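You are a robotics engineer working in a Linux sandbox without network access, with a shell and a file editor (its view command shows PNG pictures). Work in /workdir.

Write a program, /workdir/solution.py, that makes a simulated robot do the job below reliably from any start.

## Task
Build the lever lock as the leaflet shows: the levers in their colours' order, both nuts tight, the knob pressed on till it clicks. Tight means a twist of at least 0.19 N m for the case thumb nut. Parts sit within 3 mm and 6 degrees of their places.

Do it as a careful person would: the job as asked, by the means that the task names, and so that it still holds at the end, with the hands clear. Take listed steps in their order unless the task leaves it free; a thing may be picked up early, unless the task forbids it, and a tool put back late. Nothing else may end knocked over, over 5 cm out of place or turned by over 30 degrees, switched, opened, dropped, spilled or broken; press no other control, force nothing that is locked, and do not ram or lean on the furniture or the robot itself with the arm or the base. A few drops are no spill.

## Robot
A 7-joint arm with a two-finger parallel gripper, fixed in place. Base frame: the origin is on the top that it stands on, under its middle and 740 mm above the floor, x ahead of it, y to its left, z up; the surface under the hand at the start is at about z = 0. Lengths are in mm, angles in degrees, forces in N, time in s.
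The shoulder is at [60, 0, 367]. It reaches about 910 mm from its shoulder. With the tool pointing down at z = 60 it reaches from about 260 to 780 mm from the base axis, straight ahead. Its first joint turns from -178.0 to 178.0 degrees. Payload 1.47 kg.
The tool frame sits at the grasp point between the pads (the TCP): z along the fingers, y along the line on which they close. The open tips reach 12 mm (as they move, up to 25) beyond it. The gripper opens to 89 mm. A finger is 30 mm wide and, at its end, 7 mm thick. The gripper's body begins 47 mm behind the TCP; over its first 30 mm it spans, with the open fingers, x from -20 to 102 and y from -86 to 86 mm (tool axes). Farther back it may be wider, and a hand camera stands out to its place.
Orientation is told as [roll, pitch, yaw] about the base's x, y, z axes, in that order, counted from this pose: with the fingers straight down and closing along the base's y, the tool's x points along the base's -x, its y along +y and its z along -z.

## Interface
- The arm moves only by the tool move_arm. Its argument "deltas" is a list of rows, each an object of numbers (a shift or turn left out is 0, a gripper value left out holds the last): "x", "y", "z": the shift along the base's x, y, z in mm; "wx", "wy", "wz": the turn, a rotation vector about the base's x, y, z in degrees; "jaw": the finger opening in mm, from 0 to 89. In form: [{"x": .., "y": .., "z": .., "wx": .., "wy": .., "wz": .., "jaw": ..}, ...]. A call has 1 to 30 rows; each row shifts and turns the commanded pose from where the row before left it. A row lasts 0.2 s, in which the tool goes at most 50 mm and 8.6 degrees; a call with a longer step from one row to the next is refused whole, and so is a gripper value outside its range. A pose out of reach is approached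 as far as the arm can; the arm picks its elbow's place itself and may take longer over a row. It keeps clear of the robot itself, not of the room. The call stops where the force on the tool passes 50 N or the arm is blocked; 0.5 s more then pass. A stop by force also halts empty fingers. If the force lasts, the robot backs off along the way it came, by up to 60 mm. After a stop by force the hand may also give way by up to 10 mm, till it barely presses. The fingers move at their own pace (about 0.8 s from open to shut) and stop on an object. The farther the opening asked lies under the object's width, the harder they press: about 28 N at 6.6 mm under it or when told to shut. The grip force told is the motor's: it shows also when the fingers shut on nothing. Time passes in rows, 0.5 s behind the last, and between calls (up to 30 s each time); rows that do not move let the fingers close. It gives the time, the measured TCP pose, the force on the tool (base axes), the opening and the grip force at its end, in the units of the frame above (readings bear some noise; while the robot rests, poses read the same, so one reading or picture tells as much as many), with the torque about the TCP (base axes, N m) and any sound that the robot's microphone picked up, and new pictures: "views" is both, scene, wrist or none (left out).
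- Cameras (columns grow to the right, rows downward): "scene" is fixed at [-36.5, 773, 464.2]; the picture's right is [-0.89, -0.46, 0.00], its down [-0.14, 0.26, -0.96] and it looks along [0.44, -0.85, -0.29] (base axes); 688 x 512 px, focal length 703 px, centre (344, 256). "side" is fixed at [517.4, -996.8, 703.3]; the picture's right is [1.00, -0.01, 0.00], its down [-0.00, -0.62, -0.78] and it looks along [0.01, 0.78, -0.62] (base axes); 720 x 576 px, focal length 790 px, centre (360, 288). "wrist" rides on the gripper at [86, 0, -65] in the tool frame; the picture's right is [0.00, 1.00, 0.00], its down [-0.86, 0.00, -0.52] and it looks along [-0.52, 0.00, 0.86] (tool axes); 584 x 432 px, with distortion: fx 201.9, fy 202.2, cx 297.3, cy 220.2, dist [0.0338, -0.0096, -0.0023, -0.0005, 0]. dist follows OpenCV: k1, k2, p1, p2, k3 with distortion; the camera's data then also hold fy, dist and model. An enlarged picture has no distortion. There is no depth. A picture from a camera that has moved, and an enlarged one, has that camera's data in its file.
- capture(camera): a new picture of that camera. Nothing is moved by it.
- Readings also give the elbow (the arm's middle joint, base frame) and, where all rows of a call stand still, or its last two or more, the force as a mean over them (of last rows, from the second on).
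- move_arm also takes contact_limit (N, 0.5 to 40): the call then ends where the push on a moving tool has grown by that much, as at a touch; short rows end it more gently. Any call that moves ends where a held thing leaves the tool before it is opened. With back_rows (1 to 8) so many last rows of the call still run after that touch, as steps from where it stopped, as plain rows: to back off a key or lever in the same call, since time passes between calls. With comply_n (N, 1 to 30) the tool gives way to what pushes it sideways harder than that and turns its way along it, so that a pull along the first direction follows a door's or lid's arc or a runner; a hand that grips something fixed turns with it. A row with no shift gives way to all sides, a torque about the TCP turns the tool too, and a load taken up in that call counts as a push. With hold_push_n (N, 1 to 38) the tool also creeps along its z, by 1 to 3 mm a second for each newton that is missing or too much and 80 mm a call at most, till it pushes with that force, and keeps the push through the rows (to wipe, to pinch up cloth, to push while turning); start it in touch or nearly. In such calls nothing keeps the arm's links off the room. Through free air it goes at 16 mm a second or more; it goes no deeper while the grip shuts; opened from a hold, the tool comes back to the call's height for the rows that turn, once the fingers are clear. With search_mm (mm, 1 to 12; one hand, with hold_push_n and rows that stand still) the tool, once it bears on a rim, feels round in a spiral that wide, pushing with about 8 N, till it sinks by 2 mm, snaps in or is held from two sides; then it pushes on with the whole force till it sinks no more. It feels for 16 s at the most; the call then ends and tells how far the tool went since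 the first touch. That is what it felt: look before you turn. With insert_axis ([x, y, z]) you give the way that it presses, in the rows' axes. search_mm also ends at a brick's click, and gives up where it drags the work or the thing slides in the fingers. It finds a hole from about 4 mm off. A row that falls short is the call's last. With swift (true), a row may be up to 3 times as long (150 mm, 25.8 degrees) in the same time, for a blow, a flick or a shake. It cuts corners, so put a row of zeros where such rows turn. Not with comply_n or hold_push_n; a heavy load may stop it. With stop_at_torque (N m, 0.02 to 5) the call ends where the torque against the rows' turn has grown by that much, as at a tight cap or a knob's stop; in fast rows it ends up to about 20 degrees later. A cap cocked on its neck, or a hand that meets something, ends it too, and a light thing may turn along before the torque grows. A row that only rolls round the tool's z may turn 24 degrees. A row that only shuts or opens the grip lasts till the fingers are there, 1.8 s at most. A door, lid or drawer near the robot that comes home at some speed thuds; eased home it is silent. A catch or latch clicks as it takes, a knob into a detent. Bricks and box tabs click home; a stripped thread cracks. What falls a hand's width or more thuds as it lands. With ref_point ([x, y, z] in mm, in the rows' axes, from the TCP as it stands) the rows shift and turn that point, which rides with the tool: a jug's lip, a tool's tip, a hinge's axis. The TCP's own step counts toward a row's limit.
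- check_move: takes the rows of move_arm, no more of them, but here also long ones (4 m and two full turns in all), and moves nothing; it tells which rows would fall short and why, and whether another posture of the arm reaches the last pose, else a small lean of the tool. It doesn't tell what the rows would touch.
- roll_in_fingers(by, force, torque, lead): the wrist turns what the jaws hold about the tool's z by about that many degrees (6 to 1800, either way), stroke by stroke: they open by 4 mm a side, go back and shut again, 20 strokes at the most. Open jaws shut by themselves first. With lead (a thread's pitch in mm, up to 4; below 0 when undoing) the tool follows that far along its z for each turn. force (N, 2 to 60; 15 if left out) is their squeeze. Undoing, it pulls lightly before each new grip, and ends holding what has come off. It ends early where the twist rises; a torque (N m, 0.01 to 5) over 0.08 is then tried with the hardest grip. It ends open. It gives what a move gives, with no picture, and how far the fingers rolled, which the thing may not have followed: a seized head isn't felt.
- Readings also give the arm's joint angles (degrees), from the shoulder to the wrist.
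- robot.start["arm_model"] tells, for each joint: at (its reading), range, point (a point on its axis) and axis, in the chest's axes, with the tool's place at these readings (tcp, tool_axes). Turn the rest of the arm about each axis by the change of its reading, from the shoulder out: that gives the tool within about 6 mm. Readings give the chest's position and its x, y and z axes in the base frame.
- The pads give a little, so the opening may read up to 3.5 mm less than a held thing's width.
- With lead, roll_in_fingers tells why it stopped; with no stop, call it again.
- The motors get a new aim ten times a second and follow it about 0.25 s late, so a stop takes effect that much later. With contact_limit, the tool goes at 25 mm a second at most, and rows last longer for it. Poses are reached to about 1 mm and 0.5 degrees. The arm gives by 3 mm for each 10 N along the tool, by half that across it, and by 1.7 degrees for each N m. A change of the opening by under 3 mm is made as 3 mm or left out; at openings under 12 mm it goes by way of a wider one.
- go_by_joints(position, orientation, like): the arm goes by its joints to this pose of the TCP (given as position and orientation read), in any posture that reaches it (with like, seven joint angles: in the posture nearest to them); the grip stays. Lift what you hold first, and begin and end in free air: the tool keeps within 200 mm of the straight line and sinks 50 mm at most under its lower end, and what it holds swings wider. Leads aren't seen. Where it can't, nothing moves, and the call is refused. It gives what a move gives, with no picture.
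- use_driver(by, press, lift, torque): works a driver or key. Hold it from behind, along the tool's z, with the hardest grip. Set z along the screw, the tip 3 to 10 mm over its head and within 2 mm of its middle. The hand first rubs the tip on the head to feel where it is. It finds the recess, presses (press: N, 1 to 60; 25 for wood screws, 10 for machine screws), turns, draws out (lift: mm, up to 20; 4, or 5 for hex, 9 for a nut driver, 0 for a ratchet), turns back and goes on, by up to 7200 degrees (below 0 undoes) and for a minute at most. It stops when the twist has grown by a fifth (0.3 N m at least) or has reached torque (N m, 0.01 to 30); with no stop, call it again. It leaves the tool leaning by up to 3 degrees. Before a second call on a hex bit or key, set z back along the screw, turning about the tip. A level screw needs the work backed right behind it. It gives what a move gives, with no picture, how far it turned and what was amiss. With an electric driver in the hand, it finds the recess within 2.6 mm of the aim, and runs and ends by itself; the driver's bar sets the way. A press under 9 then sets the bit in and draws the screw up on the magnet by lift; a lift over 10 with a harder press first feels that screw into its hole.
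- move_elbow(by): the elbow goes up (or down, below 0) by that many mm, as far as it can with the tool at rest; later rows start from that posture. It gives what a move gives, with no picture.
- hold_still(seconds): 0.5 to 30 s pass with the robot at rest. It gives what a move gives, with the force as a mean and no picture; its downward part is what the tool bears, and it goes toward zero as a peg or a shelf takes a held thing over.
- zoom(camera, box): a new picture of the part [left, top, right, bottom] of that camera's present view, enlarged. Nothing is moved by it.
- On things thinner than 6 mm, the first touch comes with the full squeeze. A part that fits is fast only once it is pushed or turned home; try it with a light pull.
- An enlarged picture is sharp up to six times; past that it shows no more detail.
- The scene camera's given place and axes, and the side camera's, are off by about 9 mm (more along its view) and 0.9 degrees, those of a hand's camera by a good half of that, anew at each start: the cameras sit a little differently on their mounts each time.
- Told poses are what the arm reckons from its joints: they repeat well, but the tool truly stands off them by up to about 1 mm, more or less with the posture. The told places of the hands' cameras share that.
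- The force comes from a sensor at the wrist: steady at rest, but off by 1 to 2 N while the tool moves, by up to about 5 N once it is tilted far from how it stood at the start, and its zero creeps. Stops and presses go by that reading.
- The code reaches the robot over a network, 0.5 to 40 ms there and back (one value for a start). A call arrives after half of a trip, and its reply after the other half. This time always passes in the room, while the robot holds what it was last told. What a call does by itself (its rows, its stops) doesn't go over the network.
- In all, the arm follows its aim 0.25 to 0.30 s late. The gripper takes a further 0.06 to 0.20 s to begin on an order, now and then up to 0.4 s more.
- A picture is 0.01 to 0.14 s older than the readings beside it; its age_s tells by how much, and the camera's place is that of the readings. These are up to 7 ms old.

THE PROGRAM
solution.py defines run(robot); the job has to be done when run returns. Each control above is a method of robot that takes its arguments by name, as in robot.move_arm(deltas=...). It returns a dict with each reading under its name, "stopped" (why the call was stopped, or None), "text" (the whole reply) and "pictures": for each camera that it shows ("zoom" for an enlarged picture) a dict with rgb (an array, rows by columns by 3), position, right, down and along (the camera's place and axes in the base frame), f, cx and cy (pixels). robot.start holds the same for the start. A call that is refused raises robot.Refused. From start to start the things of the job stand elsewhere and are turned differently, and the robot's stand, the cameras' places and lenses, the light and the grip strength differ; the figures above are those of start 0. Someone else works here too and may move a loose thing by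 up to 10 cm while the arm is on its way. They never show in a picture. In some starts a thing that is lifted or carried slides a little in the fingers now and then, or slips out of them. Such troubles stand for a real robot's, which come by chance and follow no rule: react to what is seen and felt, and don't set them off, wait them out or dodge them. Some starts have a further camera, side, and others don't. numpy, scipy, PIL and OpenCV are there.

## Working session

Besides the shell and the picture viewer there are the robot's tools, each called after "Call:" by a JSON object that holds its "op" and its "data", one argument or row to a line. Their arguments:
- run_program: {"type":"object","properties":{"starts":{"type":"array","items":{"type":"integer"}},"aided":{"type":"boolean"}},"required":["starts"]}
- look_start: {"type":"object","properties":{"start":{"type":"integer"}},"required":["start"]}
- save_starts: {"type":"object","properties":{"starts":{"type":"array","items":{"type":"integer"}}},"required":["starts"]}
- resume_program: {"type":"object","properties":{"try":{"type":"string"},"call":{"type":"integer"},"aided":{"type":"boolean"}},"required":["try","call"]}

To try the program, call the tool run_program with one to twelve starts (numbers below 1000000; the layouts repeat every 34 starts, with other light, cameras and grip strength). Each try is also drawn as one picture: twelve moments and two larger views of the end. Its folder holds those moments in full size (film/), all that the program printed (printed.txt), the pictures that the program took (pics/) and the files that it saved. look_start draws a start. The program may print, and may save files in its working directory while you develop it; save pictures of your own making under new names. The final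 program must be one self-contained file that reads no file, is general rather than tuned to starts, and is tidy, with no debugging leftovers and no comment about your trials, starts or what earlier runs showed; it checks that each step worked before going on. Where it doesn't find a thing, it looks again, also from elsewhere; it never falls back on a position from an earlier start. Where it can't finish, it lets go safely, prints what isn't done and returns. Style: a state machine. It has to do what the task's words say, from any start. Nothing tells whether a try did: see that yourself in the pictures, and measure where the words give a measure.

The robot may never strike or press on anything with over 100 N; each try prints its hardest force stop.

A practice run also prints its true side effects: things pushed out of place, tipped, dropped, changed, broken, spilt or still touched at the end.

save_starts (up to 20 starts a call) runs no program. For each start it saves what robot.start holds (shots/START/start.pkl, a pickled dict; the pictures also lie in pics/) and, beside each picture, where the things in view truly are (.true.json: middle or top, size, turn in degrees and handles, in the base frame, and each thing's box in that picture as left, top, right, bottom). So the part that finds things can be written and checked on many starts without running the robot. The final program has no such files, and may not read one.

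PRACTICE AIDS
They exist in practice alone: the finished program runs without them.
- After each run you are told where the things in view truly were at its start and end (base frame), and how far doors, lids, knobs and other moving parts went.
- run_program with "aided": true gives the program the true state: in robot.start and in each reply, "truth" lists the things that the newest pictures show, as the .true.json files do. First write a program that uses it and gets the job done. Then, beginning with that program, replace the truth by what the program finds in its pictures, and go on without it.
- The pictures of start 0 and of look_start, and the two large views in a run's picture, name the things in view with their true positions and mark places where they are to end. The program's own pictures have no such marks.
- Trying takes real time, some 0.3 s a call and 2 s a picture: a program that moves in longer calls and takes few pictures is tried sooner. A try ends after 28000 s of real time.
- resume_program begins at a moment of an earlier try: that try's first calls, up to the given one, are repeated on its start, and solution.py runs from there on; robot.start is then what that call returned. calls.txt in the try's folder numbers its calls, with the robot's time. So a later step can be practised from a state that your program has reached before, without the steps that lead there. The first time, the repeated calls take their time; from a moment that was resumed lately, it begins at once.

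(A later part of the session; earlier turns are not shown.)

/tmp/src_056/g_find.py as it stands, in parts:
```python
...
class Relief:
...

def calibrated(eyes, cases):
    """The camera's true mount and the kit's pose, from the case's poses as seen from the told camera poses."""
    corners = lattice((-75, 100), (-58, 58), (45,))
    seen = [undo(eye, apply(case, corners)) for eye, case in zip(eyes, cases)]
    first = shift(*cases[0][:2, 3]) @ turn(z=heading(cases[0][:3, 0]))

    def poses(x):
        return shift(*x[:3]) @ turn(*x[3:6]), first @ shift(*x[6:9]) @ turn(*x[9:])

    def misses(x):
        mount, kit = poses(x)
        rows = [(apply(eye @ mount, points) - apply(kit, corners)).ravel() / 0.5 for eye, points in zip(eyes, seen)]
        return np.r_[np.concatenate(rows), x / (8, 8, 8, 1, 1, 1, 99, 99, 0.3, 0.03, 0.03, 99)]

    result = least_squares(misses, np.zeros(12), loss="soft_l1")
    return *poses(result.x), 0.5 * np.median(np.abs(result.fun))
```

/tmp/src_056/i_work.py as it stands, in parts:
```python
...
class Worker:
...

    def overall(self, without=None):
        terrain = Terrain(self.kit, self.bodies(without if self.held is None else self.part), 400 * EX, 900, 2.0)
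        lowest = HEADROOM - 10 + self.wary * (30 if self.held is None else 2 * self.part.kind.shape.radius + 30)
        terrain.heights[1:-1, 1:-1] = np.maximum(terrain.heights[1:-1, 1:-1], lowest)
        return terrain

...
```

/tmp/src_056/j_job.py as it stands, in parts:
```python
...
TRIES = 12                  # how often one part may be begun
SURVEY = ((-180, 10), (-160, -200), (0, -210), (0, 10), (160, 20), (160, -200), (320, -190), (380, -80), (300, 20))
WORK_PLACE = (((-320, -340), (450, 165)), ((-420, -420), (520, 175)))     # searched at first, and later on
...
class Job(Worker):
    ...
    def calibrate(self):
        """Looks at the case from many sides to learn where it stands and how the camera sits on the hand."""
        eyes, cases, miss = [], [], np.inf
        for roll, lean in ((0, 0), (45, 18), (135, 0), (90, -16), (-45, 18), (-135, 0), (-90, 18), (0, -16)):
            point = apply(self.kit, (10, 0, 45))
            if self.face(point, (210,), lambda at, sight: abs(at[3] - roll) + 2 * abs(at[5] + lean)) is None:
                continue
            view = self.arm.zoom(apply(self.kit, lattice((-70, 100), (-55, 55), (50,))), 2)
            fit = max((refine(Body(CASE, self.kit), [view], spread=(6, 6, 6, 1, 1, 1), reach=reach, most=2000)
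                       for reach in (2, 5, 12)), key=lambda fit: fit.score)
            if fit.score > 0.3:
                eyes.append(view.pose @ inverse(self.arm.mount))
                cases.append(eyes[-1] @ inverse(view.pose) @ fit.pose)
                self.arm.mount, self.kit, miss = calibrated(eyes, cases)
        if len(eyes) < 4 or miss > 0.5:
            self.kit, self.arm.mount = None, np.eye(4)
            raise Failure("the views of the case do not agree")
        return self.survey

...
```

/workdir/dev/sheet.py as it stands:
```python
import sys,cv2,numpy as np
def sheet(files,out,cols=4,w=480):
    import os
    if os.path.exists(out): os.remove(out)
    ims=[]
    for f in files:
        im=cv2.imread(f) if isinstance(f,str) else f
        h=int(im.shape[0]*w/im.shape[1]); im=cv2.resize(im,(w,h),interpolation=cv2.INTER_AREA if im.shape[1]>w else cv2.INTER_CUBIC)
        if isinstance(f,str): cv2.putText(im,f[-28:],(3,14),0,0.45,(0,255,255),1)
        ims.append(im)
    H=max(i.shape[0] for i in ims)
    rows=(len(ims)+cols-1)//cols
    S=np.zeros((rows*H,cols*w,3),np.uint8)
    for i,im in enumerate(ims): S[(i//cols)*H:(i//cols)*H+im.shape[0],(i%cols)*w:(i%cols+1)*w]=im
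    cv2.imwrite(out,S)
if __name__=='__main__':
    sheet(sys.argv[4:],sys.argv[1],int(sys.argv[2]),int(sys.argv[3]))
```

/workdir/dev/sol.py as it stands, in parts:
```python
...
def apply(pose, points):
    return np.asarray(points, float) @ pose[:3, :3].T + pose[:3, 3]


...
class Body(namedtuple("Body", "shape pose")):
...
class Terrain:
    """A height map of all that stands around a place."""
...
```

View /workdir/dev/s.png

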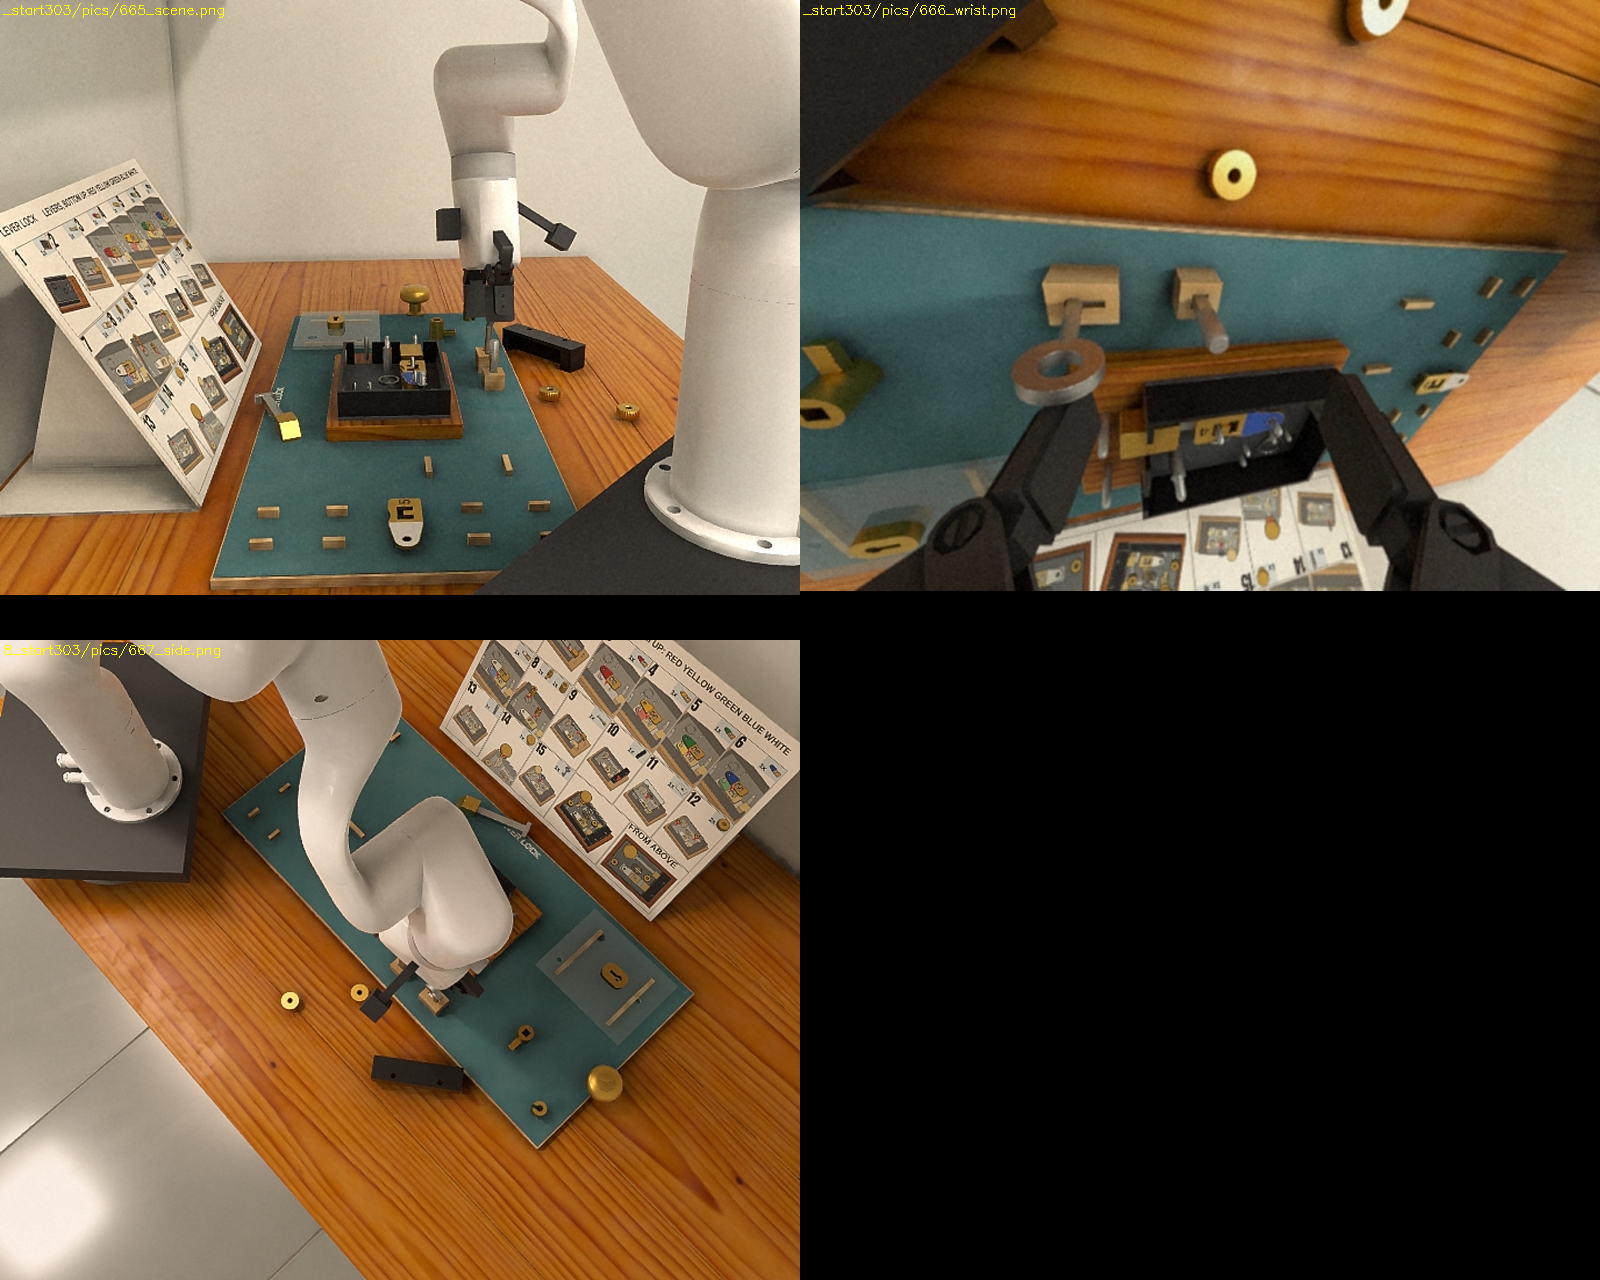

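```bash
cd /workdir; cat src/f_world.py; sed -n '/^class Kind/,$p' src/c_models.py; grep -n "lost_at\|\.lose()" src/*.py
```

```text
# --------------------------------------------------------------------------------------------- obstacles

ROOMS = np.array([-1, 0, 0.5, 1, 2, 3.5, 6, 10])     # the steps in which room to the side is told


def ground(kit, x, y, inset=0):
    """The height of the table, the mat or the leaflet at these places."""
    u, v = (row[0] * x + row[1] * y + row[3] for row in np.float32(inverse(kit)[:2]))
    mat = (u > MAT[0] + inset) & (u < MAT[1] - inset) & (v > MAT[2] + inset) & (v < MAT[3] - inset)
    leaflet = (v - LEAFLET_FOOT - 3 * inset) / np.float32(np.tan(np.radians(LEAFLET_LEAN)))
    return np.maximum(leaflet, np.float32(kit[2, 3]) + mat * np.float32(MAT_TOP))


class Terrain:
    """A height map of all that stands around a place."""

    def __init__(self, kit, bodies, centre, reach=250, cell=0.5):
        self.low, self.cell, self.size = np.float32(centre[:2]) - reach, cell, int(2 * reach / cell)
        x, y = np.ix_(*(low + (np.arange(self.size, dtype=np.float32) + 0.5) * cell for low in self.low))
        heights = np.zeros((self.size, self.size), np.float32)
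        for body in bodies:
            if norm(body.middle[:2] - centre[:2]) < 1.5 * reach + body.shape.radius:
                points = apply(body.pose, body.shape.fine_skin if cell < 1.5 else body.shape.skin)
                np.maximum.at(heights, self.cells(points), np.float32(points[:, 2]))
        heights = cv2.morphologyEx(heights, cv2.MORPH_CLOSE, np.ones((3, 3)))
        heights[(x < STAND_FRONT + 1) & (y > STAND_SIDES[0] - 3) & (y < STAND_SIDES[1] + 3)] = STAND_TOP + 1
        heights[np.hypot(x - SHOULDER[0], y) < 72] = 600
        if kit is not None:
            heights = np.maximum(heights, ground(kit, x, y))
        heights[[0, -1]] = heights[:, [0, -1]] = 0
        self.heights = heights

    @cached_property
    def widened(self):
        heights = np.int16(np.minimum(self.heights, 3000) * 10)
        discs = (cv2.getStructuringElement(cv2.MORPH_ELLIPSE, (2 * round(room / self.cell) + 1,) * 2)
                 for room in ROOMS[1:])
        maps = np.stack([cv2.dilate(heights, disc) for disc in discs], -1)
        maps[[0, -1]] = maps[:, [0, -1]] = 0
        return maps

    def cells(self, points):
        cells = np.clip(((points[..., :2] - self.low) / self.cell).astype(np.int32), 0, self.size - 1)
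        return cells[..., 0], cells[..., 1]

    def lifts(self, poses, points):
        """How far the points must rise at each pose to be clear, for each step of room to the side."""
        poses = np.float32(poses)
        placed = np.float32(points) @ poses[:, :3, :3].transpose(0, 2, 1) + poses[:, None, :3, 3]
        return (self.widened[self.cells(placed)] - np.int16(placed[..., 2:] * 10)).max(1) / 10

    def room(self, poses, points, above=0.3):
        """How much room to the side the points have at each pose; below zero where they would touch."""
        return ROOMS[(self.lifts(poses, points) <= -above).sum(1)]
class Kind:
    """What is known of a sort of part before it is seen."""
    shape: Shape
    mass: float                 # in g
    handles: tuple
    rests: tuple                # the directions, in the part's frame, that may point up as it lies around
    homes: tuple = ()           # its poses in the kit's holders
    twins: tuple = (np.eye(4),)     # the turns that change nothing
    likes: tuple = ()           # the turns that change little in its looks
    drop: float = 0.0           # how far above its seat it may be let go
    play: float = 2.0           # how far it may sit turned about the tool's axis between the pads
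    proud: float = 0.0          # how far above its seat it comes to rest until it is screwed or pressed home

    def nearest(self, pose, other):
        """Of the poses that are the same as this one, the one that is turned least from another."""
        return min((pose @ twin for twin in self.twins), key=lambda same: norm(step_between(same, other)[3:]))


def leaning(*turns):
    return tuple(turn(*by)[2, :3] for by in turns)


def spins(step, end=360):
    return tuple(turn(z=angle) for angle in range(0, end, step))


def about(height, *turns):
    return tuple(shift(z=height) @ by @ shift(z=-height) for by in turns)


ROUND, FLIP, ACROSS = spins(15, 180), turn(x=180), turn(z=90)
UP, OVER, SIDES = (EZ,), (-EZ,), (EY, -EY)
DEAD_BOLT = Kind(dead_bolt_shape(), 210,
                 (Handle(26, (-60, 60), (0, 4), depths=(-2, 0.7)), Handle(26, (24, 62), (0, 18)),
                  Handle(18, (24, 62), (-13, 13), (shift(z=9) @ ON_EDGE,))),
                 UP + SIDES + leaning((0, 6), (0, -6), (0, 173)), (shift(-149, -83, 18) @ ACROSS,), drop=7)
LEVER_OVER = shift(z=3) @ FLIP
LEVER = Kind(lever_shape(), 35, (Handle(28, (42, 57), (0, 3), (np.eye(4), LEVER_OVER), (-7, -5, -3, -1.5, 0.5), 1.2),),
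             UP + OVER, tuple(shift(-276, y, 19) for y in span(-121, 111, 58)), drop=7)
FOLLOWER = Kind(follower_shape(), 65, (Handle(20, (0, 0), (0, 27), ROUND),),
                UP + OVER + (-EY, unit((1, 0.25, 0)), unit((-1, 0.25, 0))), likes=about(13.5, turn(y=180)), drop=1)
CURTAIN = Kind(curtain_shape(), 36, (Handle(18, (0, 0), (0, 24), ROUND),), UP + SIDES + (EX, -EX),
               twins=about(12, np.eye(4), FLIP), likes=spins(24)[1:], drop=1)
LATCH = Kind(latch_shape(), 150,
             (Handle(10, (-49, 23), (0, 10), depths=(0.7, 2, 4)), Handle(20, (24, 47), (0, 18)),
              Handle(18, (24, 44), (-10, 10), (shift(z=9) @ ON_EDGE,))),
             UP + SIDES + leaning((0, 186)), drop=6)
KEEP = Kind(keep_shape(), 400,
            (Handle(30, (-56, 56), (27, 32), (ACROSS,)), Handle(13.8, (-22, 22), (0, 26), (shift(8.1) @ ACROSS,)),
             Handle(32, (-22, 22), (1.2, 15), (shift(z=16) @ turn(y=90) @ ACROSS,)),
             Handle(5, (-22, 22), (-15, 0), (shift(z=29.5) @ turn(y=90) @ ACROSS,))),
            UP + OVER + (EX, -EX) + leaning((11, 0), (-11, 0), (0, 18), (0, -18)),
            likes=about(16, *(turn(y=y) @ turn(z=z) for y in (0, 90, 180, 270) for z in (0, 180)))[1:], drop=14)
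COVER = Kind(cover_shape(), 120, (Handle(24, (0, 16), (4, 15), (shift(y=4),), (4.8, 6)),), UP, (shift(238, 70, 19),))
NUT = Kind(nut_shape(), 48, (Handle(24.6, (0, 0), (4, 12), ROUND),),
           UP + OVER + leaning((30, 0), (50, 0), (90, 0), (150, 0)), twins=spins(30),
           likes=about(8, FLIP) + about(6.5, FLIP), proud=6.5)
SPINDLE = Kind(spindle_shape(), 36, (Handle(11.4, (0, 0), (37, 56), ROUND),), (EX,), (shift(46, -120, 11),),
               twins=spins(90), likes=spins(22, 88)[1:])
KNOB = Kind(knob_shape(), 330, (Handle(46, (0, 0), (29, 33), ROUND),), UP + OVER + leaning((71, 0)), twins=spins(30),
            proud=2)
KEY = Kind(key_shape(), 45, (Handle(6, (-11, 11), (59, 81)), Handle(28, (-3, 3), (68, 72), (ACROSS,))), SIDES,
           (shift(111, -120, 11),), likes=(turn(z=180),), play=0.05)
PAINTS = {"red": (0.64, 0.19, 0.17), "yellow": (0.48, 0.39, 0.13), "green": (0.21, 0.53, 0.26),
          "blue": (0.18, 0.28, 0.54), "white": (0.36, 0.33, 0.31)}      # the levers from the bottom up


@dataclass(eq=False)
class Part:
    name: str
    kind: Kind
    seat: np.ndarray            # in the kit's frame
    pose: np.ndarray = None     # where it was last known to be
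    lost_at: np.ndarray = None  # the place around which to look for it while its pose is unknown
    refused: tuple = ()         # tool poses that did not serve to pick it
    releases: tuple = ()        # the ways up in which it has been put down
    fast: bool = False          # screwed or pressed home
    done: bool = False

    @property
    def body(self):
        return Body(self.kind.shape, self.pose)

    def lose(self):
        if self.pose is not None:
            self.lost_at, self.pose = self.body.middle, None

    def near_seat(self, kit):
        return norm((self.body.middle - apply(kit @ self.seat, self.kind.shape.middle))[:2]) < 10

    def sits(self, kit, lenient=False):
        """Whether it is in its seat or, if it has yet to be made fast, on its way there."""
        kind = self.kind
        step = step_between(kind.nearest(kit @ self.seat, self.pose), self.pose, kind.shape.middle)
        if kind.proud:
            return norm(step[:2]) < 2.5 and -2 < step[2] < 2 + (not self.fast) * kind.proud and norm(step[3:5]) < 5
        aside, turned = (2.4, 5.5) if lenient else (1.6, 4.5)
        return norm(step[:2]) < aside and abs(step[2]) < 1.2 and norm(step[3:5]) < 3 and abs(step[5]) < turned


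def parts_list():
    """The parts in the leaflet's order."""
    levers = [Part(f"{colour} lever", LEVER, shift(*PIVOT, FLOOR + 4 + 3 * i)) for i, colour in enumerate(PAINTS)]
    nuts = [Part(f"{which} nut", NUT, shift(*at, WALL_TOP + 5)) for which, at in zip(("first", "second"), STUDS)]
    return [Part("dead bolt", DEAD_BOLT, shift(27.6, PIVOT[1], FLOOR)), *levers,
            Part("follower", FOLLOWER, shift(*SPINDLE_AXIS, FLOOR)), Part("curtain", CURTAIN, shift(*KEY_AXIS, FLOOR)),
            Part("latch bolt", LATCH, shift(33, SPINDLE_AXIS[1], FLOOR)), Part("keep", KEEP, shift(92, 0, BASE_TOP)),
            Part("cover", COVER, shift(z=WALL_TOP)), *nuts, Part("spindle", SPINDLE, shift(*SPINDLE_AXIS, FLOOR)),
            Part("knob", KNOB, shift(*SPINDLE_AXIS, FLOOR + 35)), Part("key", KEY, shift(*KEY_AXIS, FLOOR))]
src/c_models.py:188:    lost_at: np.ndarray = None  # the place around which to look for it while its pose is unknown
src/c_models.py:200:            self.lost_at, self.pose = self.body.middle, None
src/j_job.py:86:        point = np.r_[self.part.lost_at[:2], 20]
src/j_job.py:105:            part.lose()
src/j_job.py:132:        return self.inspect if part.pose is not None else self.survey if part.lost_at is None else self.seek
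src/j_job.py:142:            part.lose()
src/j_job.py:445:            part.lose()
```

```bash
cd /workdir; cat src/b_solids.py | sed -n '/^class Terrain/,$p'; grep -n "class Terrain" src/*.py; cat dev/build.py; cat dev/t_log.py 2>/dev/null || cat src/t_log.py 2>/dev/null
```

```text
src/f_world.py:16:class Terrain:
# build.py [VAR=value ...] [resume=RUNDIR:CALL] [tail.py ...]
import glob,sys,pickle
src=''.join(open(f).read() for f in sorted(glob.glob('/workdir/src/*.py')))
open('/workdir/dev/sol.py','w').write(src)
for f in sys.argv[1:]:
    if f.startswith('resume='):
        import re;R=[]
        for item in f[7:].split(','):
            d,c=item.split(':');d=glob.glob('/workdir/runs/%s*'%d)[0];S=pickle.load(open(d+'/states.pkl','rb'));c=max(S) if c=='last' else int(c)
            st=pickle.load(open(d+'/start.pkl' if glob.glob(d+'/start.pkl') else '/workdir/shots/%s/start.pkl'%re.search(r'start(\d+)',d)[1],'rb'));w=dict(st['pictures']['wrist']);w['rgb']=w['rgb'].shape
            t=[float(m[2]) for m in re.finditer(r'#(\d+) t(\d+)',open(d+'/log.txt').read()) if int(m[1])<=c][-1]
            R.append((t,S[c],pickle.dumps(dict(arm_model=st['arm_model'],pictures=dict(wrist=w),**{'chest position':st['chest position']}))));print(d,c,t)
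        src+='\nRESUME=%r\n'%R
    elif '=' in f: src+='\n%s=%r\n'%tuple(f.split('=',1))
    else: src+='\n\n'+open('/workdir/dev/'+f).read()
open('/workdir/solution.py','w').write(src)
compile(src,'solution.py','exec');print(len(src.splitlines()),'lines')
# ---- development tail: logs states and calls, saves overlays and resumable states
import pickle,time,traceback,os
STOP=globals().get('STOP');RESUME=globals().get('RESUME');LOG=open('log.txt','w');CALLS=[0];JOB=[None]
def log(*a): print(*a,file=LOG,flush=True)
def r1(v,n=1): return str(np.round(np.asarray(v,float),n).tolist()).replace(', ',' ')
def pack(v): return (cv2.imencode('.jpg',v.rgb,[1,97])[1],v.f,v.centre,v.pose,v.screens.items)
class Spy:
    def __init__(s,r):
        s.r=r;s.start=r.start;s.Refused=r.Refused
        if RESUME:
            now=r.hold_still(seconds=.5);_,s.state,d=min(RESUME,key=lambda x:abs(x[0]+1.5-now['time_s']));d=pickle.loads(d);d['pictures']['wrist']['rgb']=np.zeros(d['pictures']['wrist']['rgb'],np.uint8);s.start={**now,**d}
        pickle.dump({k:s.start[k] if k!='pictures' else dict(wrist=s.start[k]['wrist']) for k in('arm_model','pictures','chest position')},open('start.pkl','wb'))
    def __getattr__(s,n):
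        def call(**k):
            CALLS[0]+=1;o=getattr(s.r,n)(**k)
            if n=='check_move':
                if 'every row is in reach' not in o['text']: log('    #%d CHECK'%CALLS[0],o['text'][:200])
            elif n!='zoom':
                j=JOB[0];d=k.get('deltas',[]);tot=[sum(r.get(a,0) for r in d) for a in 'xyz']
                p=undo(j.kit,o['position']) if j.kit is not None else o['position']
                log('    #%d t%.0f %s n%d d%s %s-> %s F%s M%s w%.1f'%(CALLS[0],o['time_s'],n[:6],len(d),r1(tot),''.join('%s=%s '%(a[:7],b) for a,b in k.items() if a not in('deltas','position','orientation','like')),r1(p),r1(o['ft_force']),r1(o['wrist_torque'],2),o['width'])+(' j'+r1(o['joint angles'],0).replace('.0','') if len(d)>5 or not d else ''),(o['stopped'] or '').replace('the force on the tool changed by as much as was asked','TOUCH'),*['%s:%s'%(a,b) for a,b in o.items() if a not in s.start and a not in('stopped','text','pictures','truth') and 'mean' not in a and 'joints allow' not in a])
                for l in o['text'].split('\n'):
                    if any(w in l.lower() for w in('sound','heard','click','thud','crack','leant')): log('      SOUND',l[:150])
                if o['stopped'] and not os.path.exists('stop.txt'): open('stop.txt','w').write(o['text'])
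            return o
        return call
FITS=[]
_mv=Arm.move
def mv(s,*p,**k):
    o=_mv(s,*p,**k);j=JOB[0]
    if o and p and j.kit is not None: log('      miss',r1((s.tool-p[-1])[:3,3]@j.kit[:3,:3]))
    return o
Arm.move=mv
def spy_fit(name):
    f=globals()[name]
    def g(*a,**k):
        o=f(*a,**k);j=JOB[0]
        if name=='best_fit':
            if a[5]>.25: return o
            body,views,others=Body(a[0].shape,a[1][0]),a[2],a[3]
        else: body,views,others=a[0],a[1] if isinstance(a[1],list) else [a[1]],a[2]
        fr=a[3] if name=='fit_in_hand' else j.kit
        d=step_between(body.pose,o.pose,body.shape.middle);d=np.r_[d[:3]@fr[:3,:3],d[3:]@fr[:3,:3]]
        log('  F%d %s %s score %.2f seen %d moved %s at %s tilt %.1f'%(len(FITS),name,j.part and j.part.name,o.score,o.seen,r1(d),r1(apply(inverse(j.kit)@o.pose,body.shape.middle)),angle_between(o.pose[:3,2],EZ)))
        shapes=[CASE,HOLDERS]+[p.kind.shape for p in j.parts]
        pickle.dump((name,shapes.index(body.shape),body.pose,o,[pack(v) for v in views],[(shapes.index(b.shape),b.pose) for b in others],fr,j.kit) if 0 else (name,shapes.index(body.shape),body.pose,tuple(o),[pack(v) for v in views],[(shapes.index(b.shape),b.pose) for b in others],fr,j.kit),open('F%d.pkl'%len(FITS),'wb'));FITS.append(1)
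        return o
    globals()[name]=g
for n in('best_fit','fit_in_hand','fit_in_seat'): spy_fit(n)
_ck=Worker.kit_near
def ck(s,p):
    k=s.kit;o=_ck(s,p);log('  kit moved',r1((apply(o,undo(k,p))-p)@k[:3,:3],2),'(none)' if o is k else '');return o
Worker.kit_near=ck
_pc=pushed_case
def pushed_case(kit,st,others):
    t=time.time();o=_pc(kit,st,others);f=fit_case(kit,showing(st,Body(CASE,kit)),others)
    log('  case %.2f seen %d %.1fs'%(f.score,f.seen,time.time()-t),'' if o is None else 'PUSHED '+r1(step_between(kit,o)));return o
_sp=sight_parts
SV=[]
def sight_parts(parts,stations,fixed,kit,area,th):
    o=_sp(parts,stations,fixed,kit,area,th);shapes=[CASE,HOLDERS]+[p.kind.shape for p in JOB[0].parts];pickle.dump((kit,([p.name for p in parts],[(shapes.index(b.shape),b.pose) for b in fixed],area,th),[[pack(v) for v in s] for s in stations]),open('survey%d.pkl'%len(SV),'wb'));log('  V%d'%len(SV));SV.append(1)
    for k in dict.fromkeys(p.kind for p in parts): log('  sight',[p.name for p in parts if p.kind is k][0],' '.join('%.2f@%d,%d'%(f.score,*undo(kit,Body(k.shape,f.pose).middle)[:2]) for kk,f in o if kk is k)[:150])
    return o
def run(robot):
    robot=Spy(robot);job=JOB[0]=Job(robot);state=job.start;states={};t0=time.time();trail=[]
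    if RESUME:
        CALLS[0],job.kit,job.arm.mount,P,job.surveys=pickle.loads(robot.state);state=job.next_part;CALLS[0]+=1
        for p,(q,d) in zip(job.parts,P): p.pose,p.done,p.fast=q,d,d
        job.arm.chain.kit=job.kit
        for p in job.parts:
            if p.pose is None and not p.done and globals().get('LOST'): p.lost_at=apply(job.kit,(*dict(eval(LOST))[CALLS[0]-1],20))
    while state:
        n=state.__name__
        if n=='next_part':
            states[CALLS[0]]=pickle.dumps((CALLS[0],job.kit,job.arm.mount,[(p.pose,p.done) for p in job.parts],job.surveys));pickle.dump(states,open('states.pkl','wb'))
            if RESUME and STOP=='1' and job.part and job.part.done or STOP and any(p.done and p.name==STOP for p in job.parts): state=job.finish;continue
        log('==',n,job.part and job.part.name,'call',CALLS[0],'real %d'%(time.time()-t0),'mem',__import__('resource').getrusage(0).ru_maxrss//1024)
        if n=='approach':
            pl=job.plan;a,b=polar(job.part.pose@pl.grip),polar(pl.target@pl.grip)
            log('  plan %s cost %.1f w%d/%d tip %s pick r%d roll %d lean %d,%d  end r%d roll %d lean %d,%d tilt %d'%('seat' if pl.seating else 'TABLE',pl.cost,pl.width,pl.opening,r1(apply(pl.grip,(0,0,tip_reach(pl.width)))),*a[[1,3,4,5]],*b[[1,3,4,5]],angle_between(pl.target[:3,2],EZ)))
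        if n=='report':
            k=job.kit;print('kit',r1(k[:3,3]),round(heading(k[:3,0]),1)) if k is not None else 0
        try: state=state()
        except (Failure,robot.Refused) as f:
            log('!! FAILURE',f);state=job.after(f)
        except Exception: log(traceback.format_exc());print(traceback.format_exc()[-600:]);break
```

```bash
cd /workdir; dev/E <<'E'
sub('src/g_find.py','''    """The camera's true mount and the kit's pose, from the case's poses as seen from the told camera poses."""
''','''    """The camera's true mount and the kit's pose, from the case's poses as seen from the told camera poses.

    The third value tells by how many mm the worst view disagrees.
    """
''','''    return *poses(result.x), 0.5 * np.median(np.abs(result.fun))''',
'''    return *poses(result.x), 0.5 * np.sqrt(np.square(result.fun[:-12]).reshape(len(eyes), -1).mean(1).max())''')
sub('src/j_job.py','''SURVEY = (''','''LOOKS = ((0, 0), (45, 18), (135, 0), (90, -16), (-45, 18), (-135, 0), (-90, 18), (0, -16))     # rolls and leans
SURVEY = (''',
'''        """Looks at the case from many sides to learn where it stands and how the camera sits on the hand."""
        eyes, cases, miss = [], [], np.inf
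        for roll, lean in ((0, 0), (45, 18), (135, 0), (90, -16), (-45, 18), (-135, 0), (-90, 18), (0, -16)):
            point = apply(self.kit, (10, 0, 45))
''','''        """Looks at the case from many sides to learn where it stands and how the camera sits on the hand.

        As long as the views disagree, a second round of looks replaces them one by one.
        """
        eyes, cases, miss = [], [], np.inf
        for number, (roll, lean) in enumerate(2 * LOOKS):
            if number >= len(LOOKS) and miss < 0.45:
                break
            point = apply(self.kit, (10, 0, 45))
''','calibrated(eyes, cases)','calibrated(eyes[-len(LOOKS):], cases[-len(LOOKS):])','miss > 0.5:','miss > 1.5:')
sub('src/i_work.py','''    def overall(self, without=None):
        terrain = Terrain(self.kit, self.bodies(without if self.held is None else self.part), 400 * EX, 900, 2.0)
''','''    def unseen(self):
        """The parts whose poses are unknown, as they would stand in their holders; the one in work also in its seat."""
        return [Body(part.kind.shape, self.kit @ pose) for part in self.parts if part.pose is None
                for pose in part.kind.homes + (part is self.part) * (part.seat,)]

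    def overall(self, without=None):
        bodies = self.bodies(without if self.held is None else self.part) + self.unseen()
        terrain = Terrain(self.kit, bodies, 400 * EX, 900, 2.0)
''')
E
grep -n "overall(" src/*.py; grep -n "LOOKS" src/*.py; sed -n '/def start(self)/,/def calibrate/p' src/j_job.py | grep -n "travel\|overall"; awk 'length>120' src/*.py
```

```text
src/i_work.py:59:    def overall(self, without=None):
src/i_work.py:73:        arm, terrain = self.arm, self.overall()
src/i_work.py:95:        self.grope(over(self.arm.aim, self.overall(), self.outline(WIDE_OPEN)), 25, 5)
src/i_work.py:106:        good &= (joints[:, 5] > 12) & (self.overall().room(poses, mitten_points(WIDE_OPEN), 10) >= 10)
src/j_job.py:192:        terrain, laden = self.overall(part), self.outline(plan.width, inverse(plan.grip))
src/j_job.py:193:        hover = over(withdrawn(grip, 25), self.overall(), mitten_points(round(plan.opening)))
src/j_job.py:241:        return self.travel(over(goal, self.overall(), self.outline()), [goal])
src/j_job.py:6:LOOKS = ((0, 0), (45, 18), (135, 0), (90, -16), (-45, 18), (-135, 0), (-90, 18), (0, -16))     # rolls and leans
src/j_job.py:62:        for number, (roll, lean) in enumerate(2 * LOOKS):
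src/j_job.py:63:            if number >= len(LOOKS) and miss < 0.45:
src/j_job.py:74:                self.arm.mount, self.kit, miss = calibrated(eyes[-len(LOOKS):], cases[-len(LOOKS):])
```

```bash
cd /workdir; python3 - <<'E'
for run in ('056_start303','056_start301'):
    L=[l.split() for l in open('runs/%s/calls.txt'%run)]
    L=[(int(l[0]),float(l[1]),l[3]) for l in L if l[0].isdigit()]
    s=''.join({'move_arm':'m','zoom':'z','check_move':'c','move_elbow':'E','go_by_joints':'J'}[l[2]] for l in L)
    print(run,len(L))
    for i in range(0,len(s),100): print('%4d t%4d'%(L[i][0],L[i][1]),s[i:i+100])
E
```

```text
056_start303 1465
   1 t   6 mEmzzzzzzEcmzEcmzcmzEcmzcmzcmzcmzcmzcmzzzzcmzzzzcmzzzzcmzzzzcmzzzzcmzzzzcmzzzzcmzzzzcmzzzzcmzcmzcmzc
 101 t 117 mmzcmzcmmzEcmzcmmzEcmzcmmzcmzcmzcmzcmzEcmzcmzcmzcmzcmzcmzcmzcmzcmzcmzcmzcmzcmzcmmzcmzcmmzcmzcmmzcmzc
 201 t 283 mmzEcmzcmzcmzcmzcmzcmzcmzzzzcmzzzzcmzzzzcmzzzzcmzzzzcmzzzzcmzzzzcmzzzzcmzzzzcmzcmzcmzcmmzcmzcmmzcmzc
 301 t 407 mzcmzcmzcmzcmmzcmzcmzcmzcmzEcmzcmzcmzcmzEcmzcmzcmzcmmzcmzcmmzEcmzcmmzcmzcmmzcmzcmmzcmzmmmmzcmzzmzzmm
 401 t 572 mmmmmzcmzcmzcmmzmmmmzcmzzmzzmmmmmmmzcmzcmzcmzmmmmzcmzzmzzmmmmmmzzmmmmmmmzcmzcmzcmzmmmmzcmzzmzzmmmmmm
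 501 t 713 mzcmzcmzcmzmmmmzcmzzmzzmmmmmzcmzzzzcmzzzzcmzzzzcmzzzzcmzzzzcmzzzzcmzzzzcmzzzzcmzzzzcmzcmzcmzcmmzcmzc
 601 t 840 mzcmzcmzcmzcmzEcmmcmzzzzcmzzzzcmzzzzcmzzzzcmzzzzcmzzzzcmzzzzcmzzzzcmzzzzcmzcmzcmzcmzcmzcmzcmzcmmzcmz
 701 t 965 cmzcmzcmzcmzcmzcmzcmzcmzcmmzcmzcmzcmzmmmmzcmzzmzzmmmmmzcmzcmzzcmzcmmzEcmzmmmmzcmzzmzzmmmmzzmmmmmmmzc
 801 t1117 mzcmzcmmzmmmmzcmzzmzzmmmmmzcmzcmzcmmzmmmmzcmmzzmzzmmmmmmmzcmzcmzcmzmmmmzcmmcmzzzzcmzzzzcmzzzzcmzcmzc
 901 t1273 mzcmmzcmzmmmmzcmzmmmmmcmzcmzcmzzzzcmzzzzcmzzzzcmzcmzcmmzmmmmzcmmcmzmmmmmmcmzcmzcmzmmmmzcmzzmzzmmmmmm
1001 t1486 mzcmzzzzcmzzzzcmzzzzcmzcmzcmzcmzcmzmmmmmzcmzzmzzmmmmzzmmmmmmmzcmzcmzcmmzmmmmzcmzzmzzmmmmmmmmmmmmmmmm
1101 t1615 mmmmmmmmmmmmmmmmmmmmmmmmmmmmmmmmmmmmmmmmmmmmmmmmmmmmmmmmmmmmmmmmmzcmzcmzcmzmmmmzcmzzmzzmmmmmzzmmmmzz
1201 t1763 mmmmzzmmmmmmzzmmmmmmzzmmmmmzzmmmmmmzzmmmmmmzzmmmmzzmmmmzzmmmmmmmmmmmmmmmmmmmmmmmmmmmmmmmmmmmmmmmmmmm
1301 t1892 mmmmmmmmmmmmmmmmmmmmmmmmmmmmmmmmmmmmmzcmzcmzEcmzmmmmzcmzzmzzmmmmmzcmzcmzcmzmmmmzcmzzmzzmmmmmmmzcmmmm
1401 t2045 mmzcmzzzzcmzzzzcmzzzzcmzcmzcmzcmmzcmzmmmmzcmzzmzzmmmmmmmzcmzcmzzm
056_start301 753
   1 t   5 mmzzzzzzcmzcmzcmzcmzcmzcmzcmzcmzcmzzzzcmzzzzcmzzzzcmzzzzcmzzzzcmzzzzcmzzzzcmzzzzcmzzzzcmzcmzcmzmmmmz
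 101 t 100 cmzzmzzmmmmmzcmzcmzcmmzmmmmzcmzzmzzmmmmmmmzcmzcmzcmzmmmmzcmzzmzzmmmmmmzmJcmzcmzcmzmmmmzcmzzmzzmmmmmz
 201 t 244 cmzcmzcmzmmmmzcmzzmzzmmmmmmmzcmzcmzcmzmmmmzcmzzmzzmmmmmmmzcmzcmzcmmzmmmmzcmmzzmzzmmmmmmmzcmzcmzcmmzm
 301 t 390 mmmzcmzzmzzmmmmmmmzcmzcmzcmzmmmmzcmzzmzzmmmmmmmzcmzcmzcmzmmmmzcmzzmzzmmmmmzcmzcmzcmzmmmmzcmzzmzzmmmm
 401 t 524 mmmzcmzcmzcmzmmmmzcmzzmzzmmmmzzmmmmmmmmmmmmmmmmmmmmmmmmmmmmmmmmmmmmmmmmmmmmmmmmmmmmmmmmmmmmmmmmmmmmm
 501 t 675 mmmmmmmmmmmmmmmmmmmzcmzcmzcmzmmmmzcmzzmzzmmmmmmmmmmmmmmmmmmmmmmmmmmmmmmmmmmmmmmmmmmmmmmmmmmmmmmmmmmm
 601 t 823 mmmmmmmmmmmmmmmmmmmmmmmmzcmzcmzEcmzmmmmzcmzzmzzmmmmmmzzmmmmmmmzcmzcmzcmzmmmmzEcmzmmmmmcmzcmzcmmzmmmm
 701 t 970 zEcmzzmzzmmmmmzcmmmmmmmzcmzcmzcmzmmmmzcmzzmzzmmmmmmzm
```

```bash
cd /workdir; sed -n '868,880p;955,975p' runs/056_start303/calls.txt; echo; sed -n '168,177p' runs/056_start301/calls.txt; cat solution.py
```

```text
868 1224.3 s move_arm
869 1227.0 s move_arm
870 1228.7 s move_arm
871 1230.5 s move_arm
872 1230.5 s zoom
873 1230.6 s check_move
874 1233.4 s move_arm
875 1234.4 s move_arm
876 1234.6 s check_move
877 1237.3 s move_arm
878 1237.3 s zoom
879 1237.3 s zoom
880 1237.3 s zoom
955 1397.3 s move_arm
956 1397.3 s zoom
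957 1400.9 s move_arm
958 1403.9 s move_arm
959 1405.0 s move_arm
960 1406.4 s move_arm
961 1406.4 s zoom
962 1406.5 s check_move
963 1410.8 s move_arm
964 1417.2 s move_arm
965 1417.5 s check_move
966 1421.8 s move_arm
967 1421.8 s zoom
968 1430.5 s move_arm
969 1433.3 s move_arm
970 1435.5 s move_arm
971 1436.7 s move_arm
972 1438.4 s move_arm
973 1439.6 s move_arm
974 1439.8 s check_move
975 1441.6 s move_arm

168 198.7 s move_arm
169 200.4 s move_arm
170 201.6 s move_arm
171 201.6 s zoom
172 204.6 s move_arm
173 208.1 s go_by_joints
174 208.1 s check_move
175 213.3 s move_arm
176 213.3 s zoom
177 213.5 s check_move
def run(robot):
    print(robot.start["text"])
    for c in ("scene", "wrist", "side"):
        try:
            robot.capture(camera=c)
        except Exception as e:
            print(c, e)
```

Call:
{"op": "resume_program", "data": {
  "try": "056_start301",
  "call": 174
}}

```text
start 301: the program ran to its end; ended at 208 s after 3 calls; force stops 0; side effects: none; picture: runs/059_start301/film.png
truly, at the start (base frame, mm): dead bolt middle [317.0, -58.0, 31.0], turned 45.0 degrees; red lock lever middle [340.0, 110.0, 21.0], turned -45.0 degrees; yellow lock lever middle [258.0, 28.0, 21.0], turned -45.0 degrees; green lock lever middle [381.0, 151.0, 21.0], turned -45.0 degrees; blue lock lever middle [217.0, -13.0, 21.0], turned -45.0 degrees; white lock lever middle [299.0, 69.0, 21.0], turned -45.0 degrees; key curtain middle [548.0, -272.0, 23.0], turned -45.0 degrees; latch follower middle [603.0, -416.0, 25.0], turned 106.0 degrees; latch bolt middle [424.0, 93.0, 20.0], turned 56.0 degrees; bolt keep middle [511.0, -404.0, 16.0], turned 48.0 degrees; clear lock cover middle [698.0, -224.0, 27.0], turned -45.0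 degrees; knob spindle middle [428.0, -223.0, 41.0], turned -45.0 degrees; bit key middle [474.0, -269.0, 53.0], turned -45.0 degrees; case thumb nut middle [388.0, -329.0, 7.0], turned 99.0 degrees; case thumb nut middle [330.0, -252.0, 7.0], turned -94.0 degrees; door knob middle [749.0, -442.0, 21.0], turned -159.0 degrees
truly, at the end (base frame, mm): dead bolt middle [483.0, -142.0, 46.0], turned -45.0 degrees; red lock lever middle [467.0, -126.0, 39.0], turned -45.0 degrees; yellow lock lever middle [467.0, -126.0, 42.0], turned -46.0 degrees; green lock lever middle [381.0, 151.0, 21.0], turned -45.0 degrees; blue lock lever middle [217.0, -13.0, 21.0], turned -45.0 degrees; white lock lever middle [299.0, 69.0, 21.0], turned -45.0 degrees; key curtain middle [548.0, -272.0, 23.0], turned -45.0 degrees; latch follower middle [603.0, -416.0, 25.0], turned 106.0 degrees; latch bolt middle [424.0, 93.0, 20.0], turned 56.0 degrees; bolt keep middle [511.0, -404.0, 16.0], turned 48.0 degrees; clear lock cover middle [698.0, -224.0, 27.0], turned -45.0 degrees; knob spindle middle [428.0, -223.0, 41.0], turned -45.0 degrees; bit key middle [474.0, -269.0, 53.0], turned -45.0 degrees; case thumb nut middle [388.0, -329.0, 7.0], turned 99.0 degrees; case thumb nut middle [330.0, -252.0, 7.0], turned -94.0 degrees; door knob middle [749.0, -442.0, 21.0], turned -159.0 degrees
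every row is in reach
```

Call:
{"op": "resume_program", "data": {
  "try": "056_start301",
  "call": 690
}}

```text
start 301: the program ran to its end; ended at 947 s after 3 calls; force stops 0; side effects: none; picture: runs/060_start301/film.png
truly, at the start (base frame, mm): dead bolt middle [317.0, -58.0, 31.0], turned 45.0 degrees; red lock lever middle [340.0, 110.0, 21.0], turned -45.0 degrees; yellow lock lever middle [258.0, 28.0, 21.0], turned -45.0 degrees; green lock lever middle [381.0, 151.0, 21.0], turned -45.0 degrees; blue lock lever middle [217.0, -13.0, 21.0], turned -45.0 degrees; white lock lever middle [299.0, 69.0, 21.0], turned -45.0 degrees; key curtain middle [548.0, -272.0, 23.0], turned -45.0 degrees; latch follower middle [603.0, -416.0, 25.0], turned 106.0 degrees; latch bolt middle [424.0, 93.0, 20.0], turned 56.0 degrees; bolt keep middle [511.0, -404.0, 16.0], turned 48.0 degrees; clear lock cover middle [698.0, -224.0, 27.0], turned -45.0 degrees; knob spindle middle [428.0, -223.0, 41.0], turned -45.0 degrees; bit key middle [474.0, -269.0, 53.0], turned -45.0 degrees; case thumb nut middle [388.0, -329.0, 7.0], turned 99.0 degrees; case thumb nut middle [330.0, -252.0, 7.0], turned -94.0 degrees; door knob middle [749.0, -442.0, 21.0], turned -159.0 degrees
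truly, at the end (base frame, mm): dead bolt middle [484.0, -142.0, 46.0], turned -45.0 degrees; green lock lever middle [467.0, -126.0, 44.0], turned -45.0 degrees; blue lock lever middle [467.0, -126.0, 47.0], turned -45.0 degrees; white lock lever middle [467.0, -126.0, 50.0], turned -45.0 degrees; key curtain middle [493.0, -113.0, 45.0], turned -45.0 degrees; latch follower middle [469.0, -57.0, 47.0], turned -45.0 degrees; latch bolt middle [528.0, -105.0, 42.0], turned -45.0 degrees; bolt keep middle [546.0, -171.0, 45.0], turned -45.0 degrees; clear lock cover middle [480.0, -104.0, 68.0], turned -45.0 degrees; knob spindle middle [475.0, -51.0, 63.0], turned -47.0 degrees; bit key middle [474.0, -269.0, 53.0], turned -45.0 degrees; case thumb nut middle [418.0, -86.0, 72.0], turned -101.0 degrees; case thumb nut middle [521.0, -139.0, 72.0], turned 71.0 degrees; door knob middle [455.0, -377.0, 20.0], turned -146.0 degrees; rim lock case middle [492.0, -117.0, 43.0], turned -45.0 degrees; lever lock board middle [488.0, -120.0, 17.0], turned -45.0 degrees
every row is in reach
```

Call:
{"op": "resume_program", "data": {
  "try": "056_start303",
  "call": 963
}}

```text
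start 303: the program ran to its end; ended at 1411 s after 3 calls; force stops 0; side effects: lever keep is still touched; picture: runs/061_start303/film.png
truly, at the start (base frame, mm): dead bolt middle [293.0, -37.0, 24.0], turned 44.0 degrees; red lock lever middle [340.0, 110.0, 21.0], turned -45.0 degrees; yellow lock lever middle [258.0, 28.0, 21.0], turned -45.0 degrees; green lock lever middle [381.0, 151.0, 21.0], turned -45.0 degrees; blue lock lever middle [217.0, -13.0, 21.0], turned -45.0 degrees; white lock lever middle [299.0, 69.0, 21.0], turned -45.0 degrees; key curtain middle [606.0, -404.0, 23.0], turned -16.0 degrees; latch follower middle [583.0, -315.0, 25.0], turned -45.0 degrees; latch bolt middle [546.0, 6.0, 20.0], turned 157.0 degrees; bolt keep middle [449.0, -364.0, 16.0], turned -95.0 degrees; clear lock cover middle [698.0, -224.0, 27.0], turned -45.0 degrees; knob spindle middle [428.0, -223.0, 41.0], turned -45.0 degrees; bit key middle [474.0, -269.0, 53.0], turned -45.0 degrees; case thumb nut middle [366.0, -258.0, 7.0], turned -172.0 degrees; case thumb nut middle [274.0, -272.0, 7.0], turned 135.0 degrees; door knob middle [686.0, -371.0, 33.0], turned 125.0 degrees
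truly, at the end (base frame, mm): dead bolt middle [472.0, -144.0, 46.0], turned -47.0 degrees; red lock lever middle [456.0, -127.0, 38.0], turned -47.0 degrees; yellow lock lever middle [455.0, -128.0, 41.0], turned -47.0 degrees; green lock lever middle [456.0, -127.0, 44.0], turned -46.0 degrees; blue lock lever middle [456.0, -128.0, 47.0], turned -47.0 degrees; white lock lever middle [455.0, -127.0, 50.0], turned -46.0 degrees; key curtain middle [482.0, -116.0, 45.0], turned -47.0 degrees; latch follower middle [460.0, -59.0, 47.0], turned -47.0 degrees; latch bolt middle [517.0, -109.0, 42.0], turned -47.0 degrees; bolt keep middle [518.0, -192.0, 88.0], turned -48.0 degrees; clear lock cover middle [685.0, -232.0, 27.0], turned -47.0 degrees; knob spindle middle [413.0, -223.0, 41.0], turned -47.0 degrees; bit key middle [456.0, -271.0, 53.0], turned -47.0 degrees; case thumb nut middle [366.0, -258.0, 7.0], turned -172.0 degrees; case thumb nut middle [274.0, -272.0, 7.0], turned 135.0 degrees; door knob middle [667.0, -379.0, 33.0], turned 123.0 degrees
time_s: 1410.8
position: [529.0, -181.6, 124.4]
orientation: [-0.5, -30.2, -137.8]
ft_force: [-8.6, -5.5, 10.3]
mean force: [-8.36, -5.44, 10.09]
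wrist_torque: [-0.21, 0.13, 0.03]
width: 30.0
gripper_force: 28.0
joint angles: [-9.3, 36.5, -2.6, 101.6, -24.9, 63.5, -38.2]
elbow: [273.1, -37.0, 571.0]
joints allow a turn about the tool's z of: [260.0, -150.0]
chest position: [-0.1, 0.0, 366.8]
chest axes: [[1.0, 0.0, 0.0002], [0.0, 1.0, -0.0001], [-0.0002, 0.0001, 1.0]]
```

```bash
cd /workdir; d=runs/061_start303; python3 dev/sheet.py dev/s.png 2 800 $(ls $d/pics/*.png | sort -t/ -k4 -n | tail -3)
```

```text
(no output)
```

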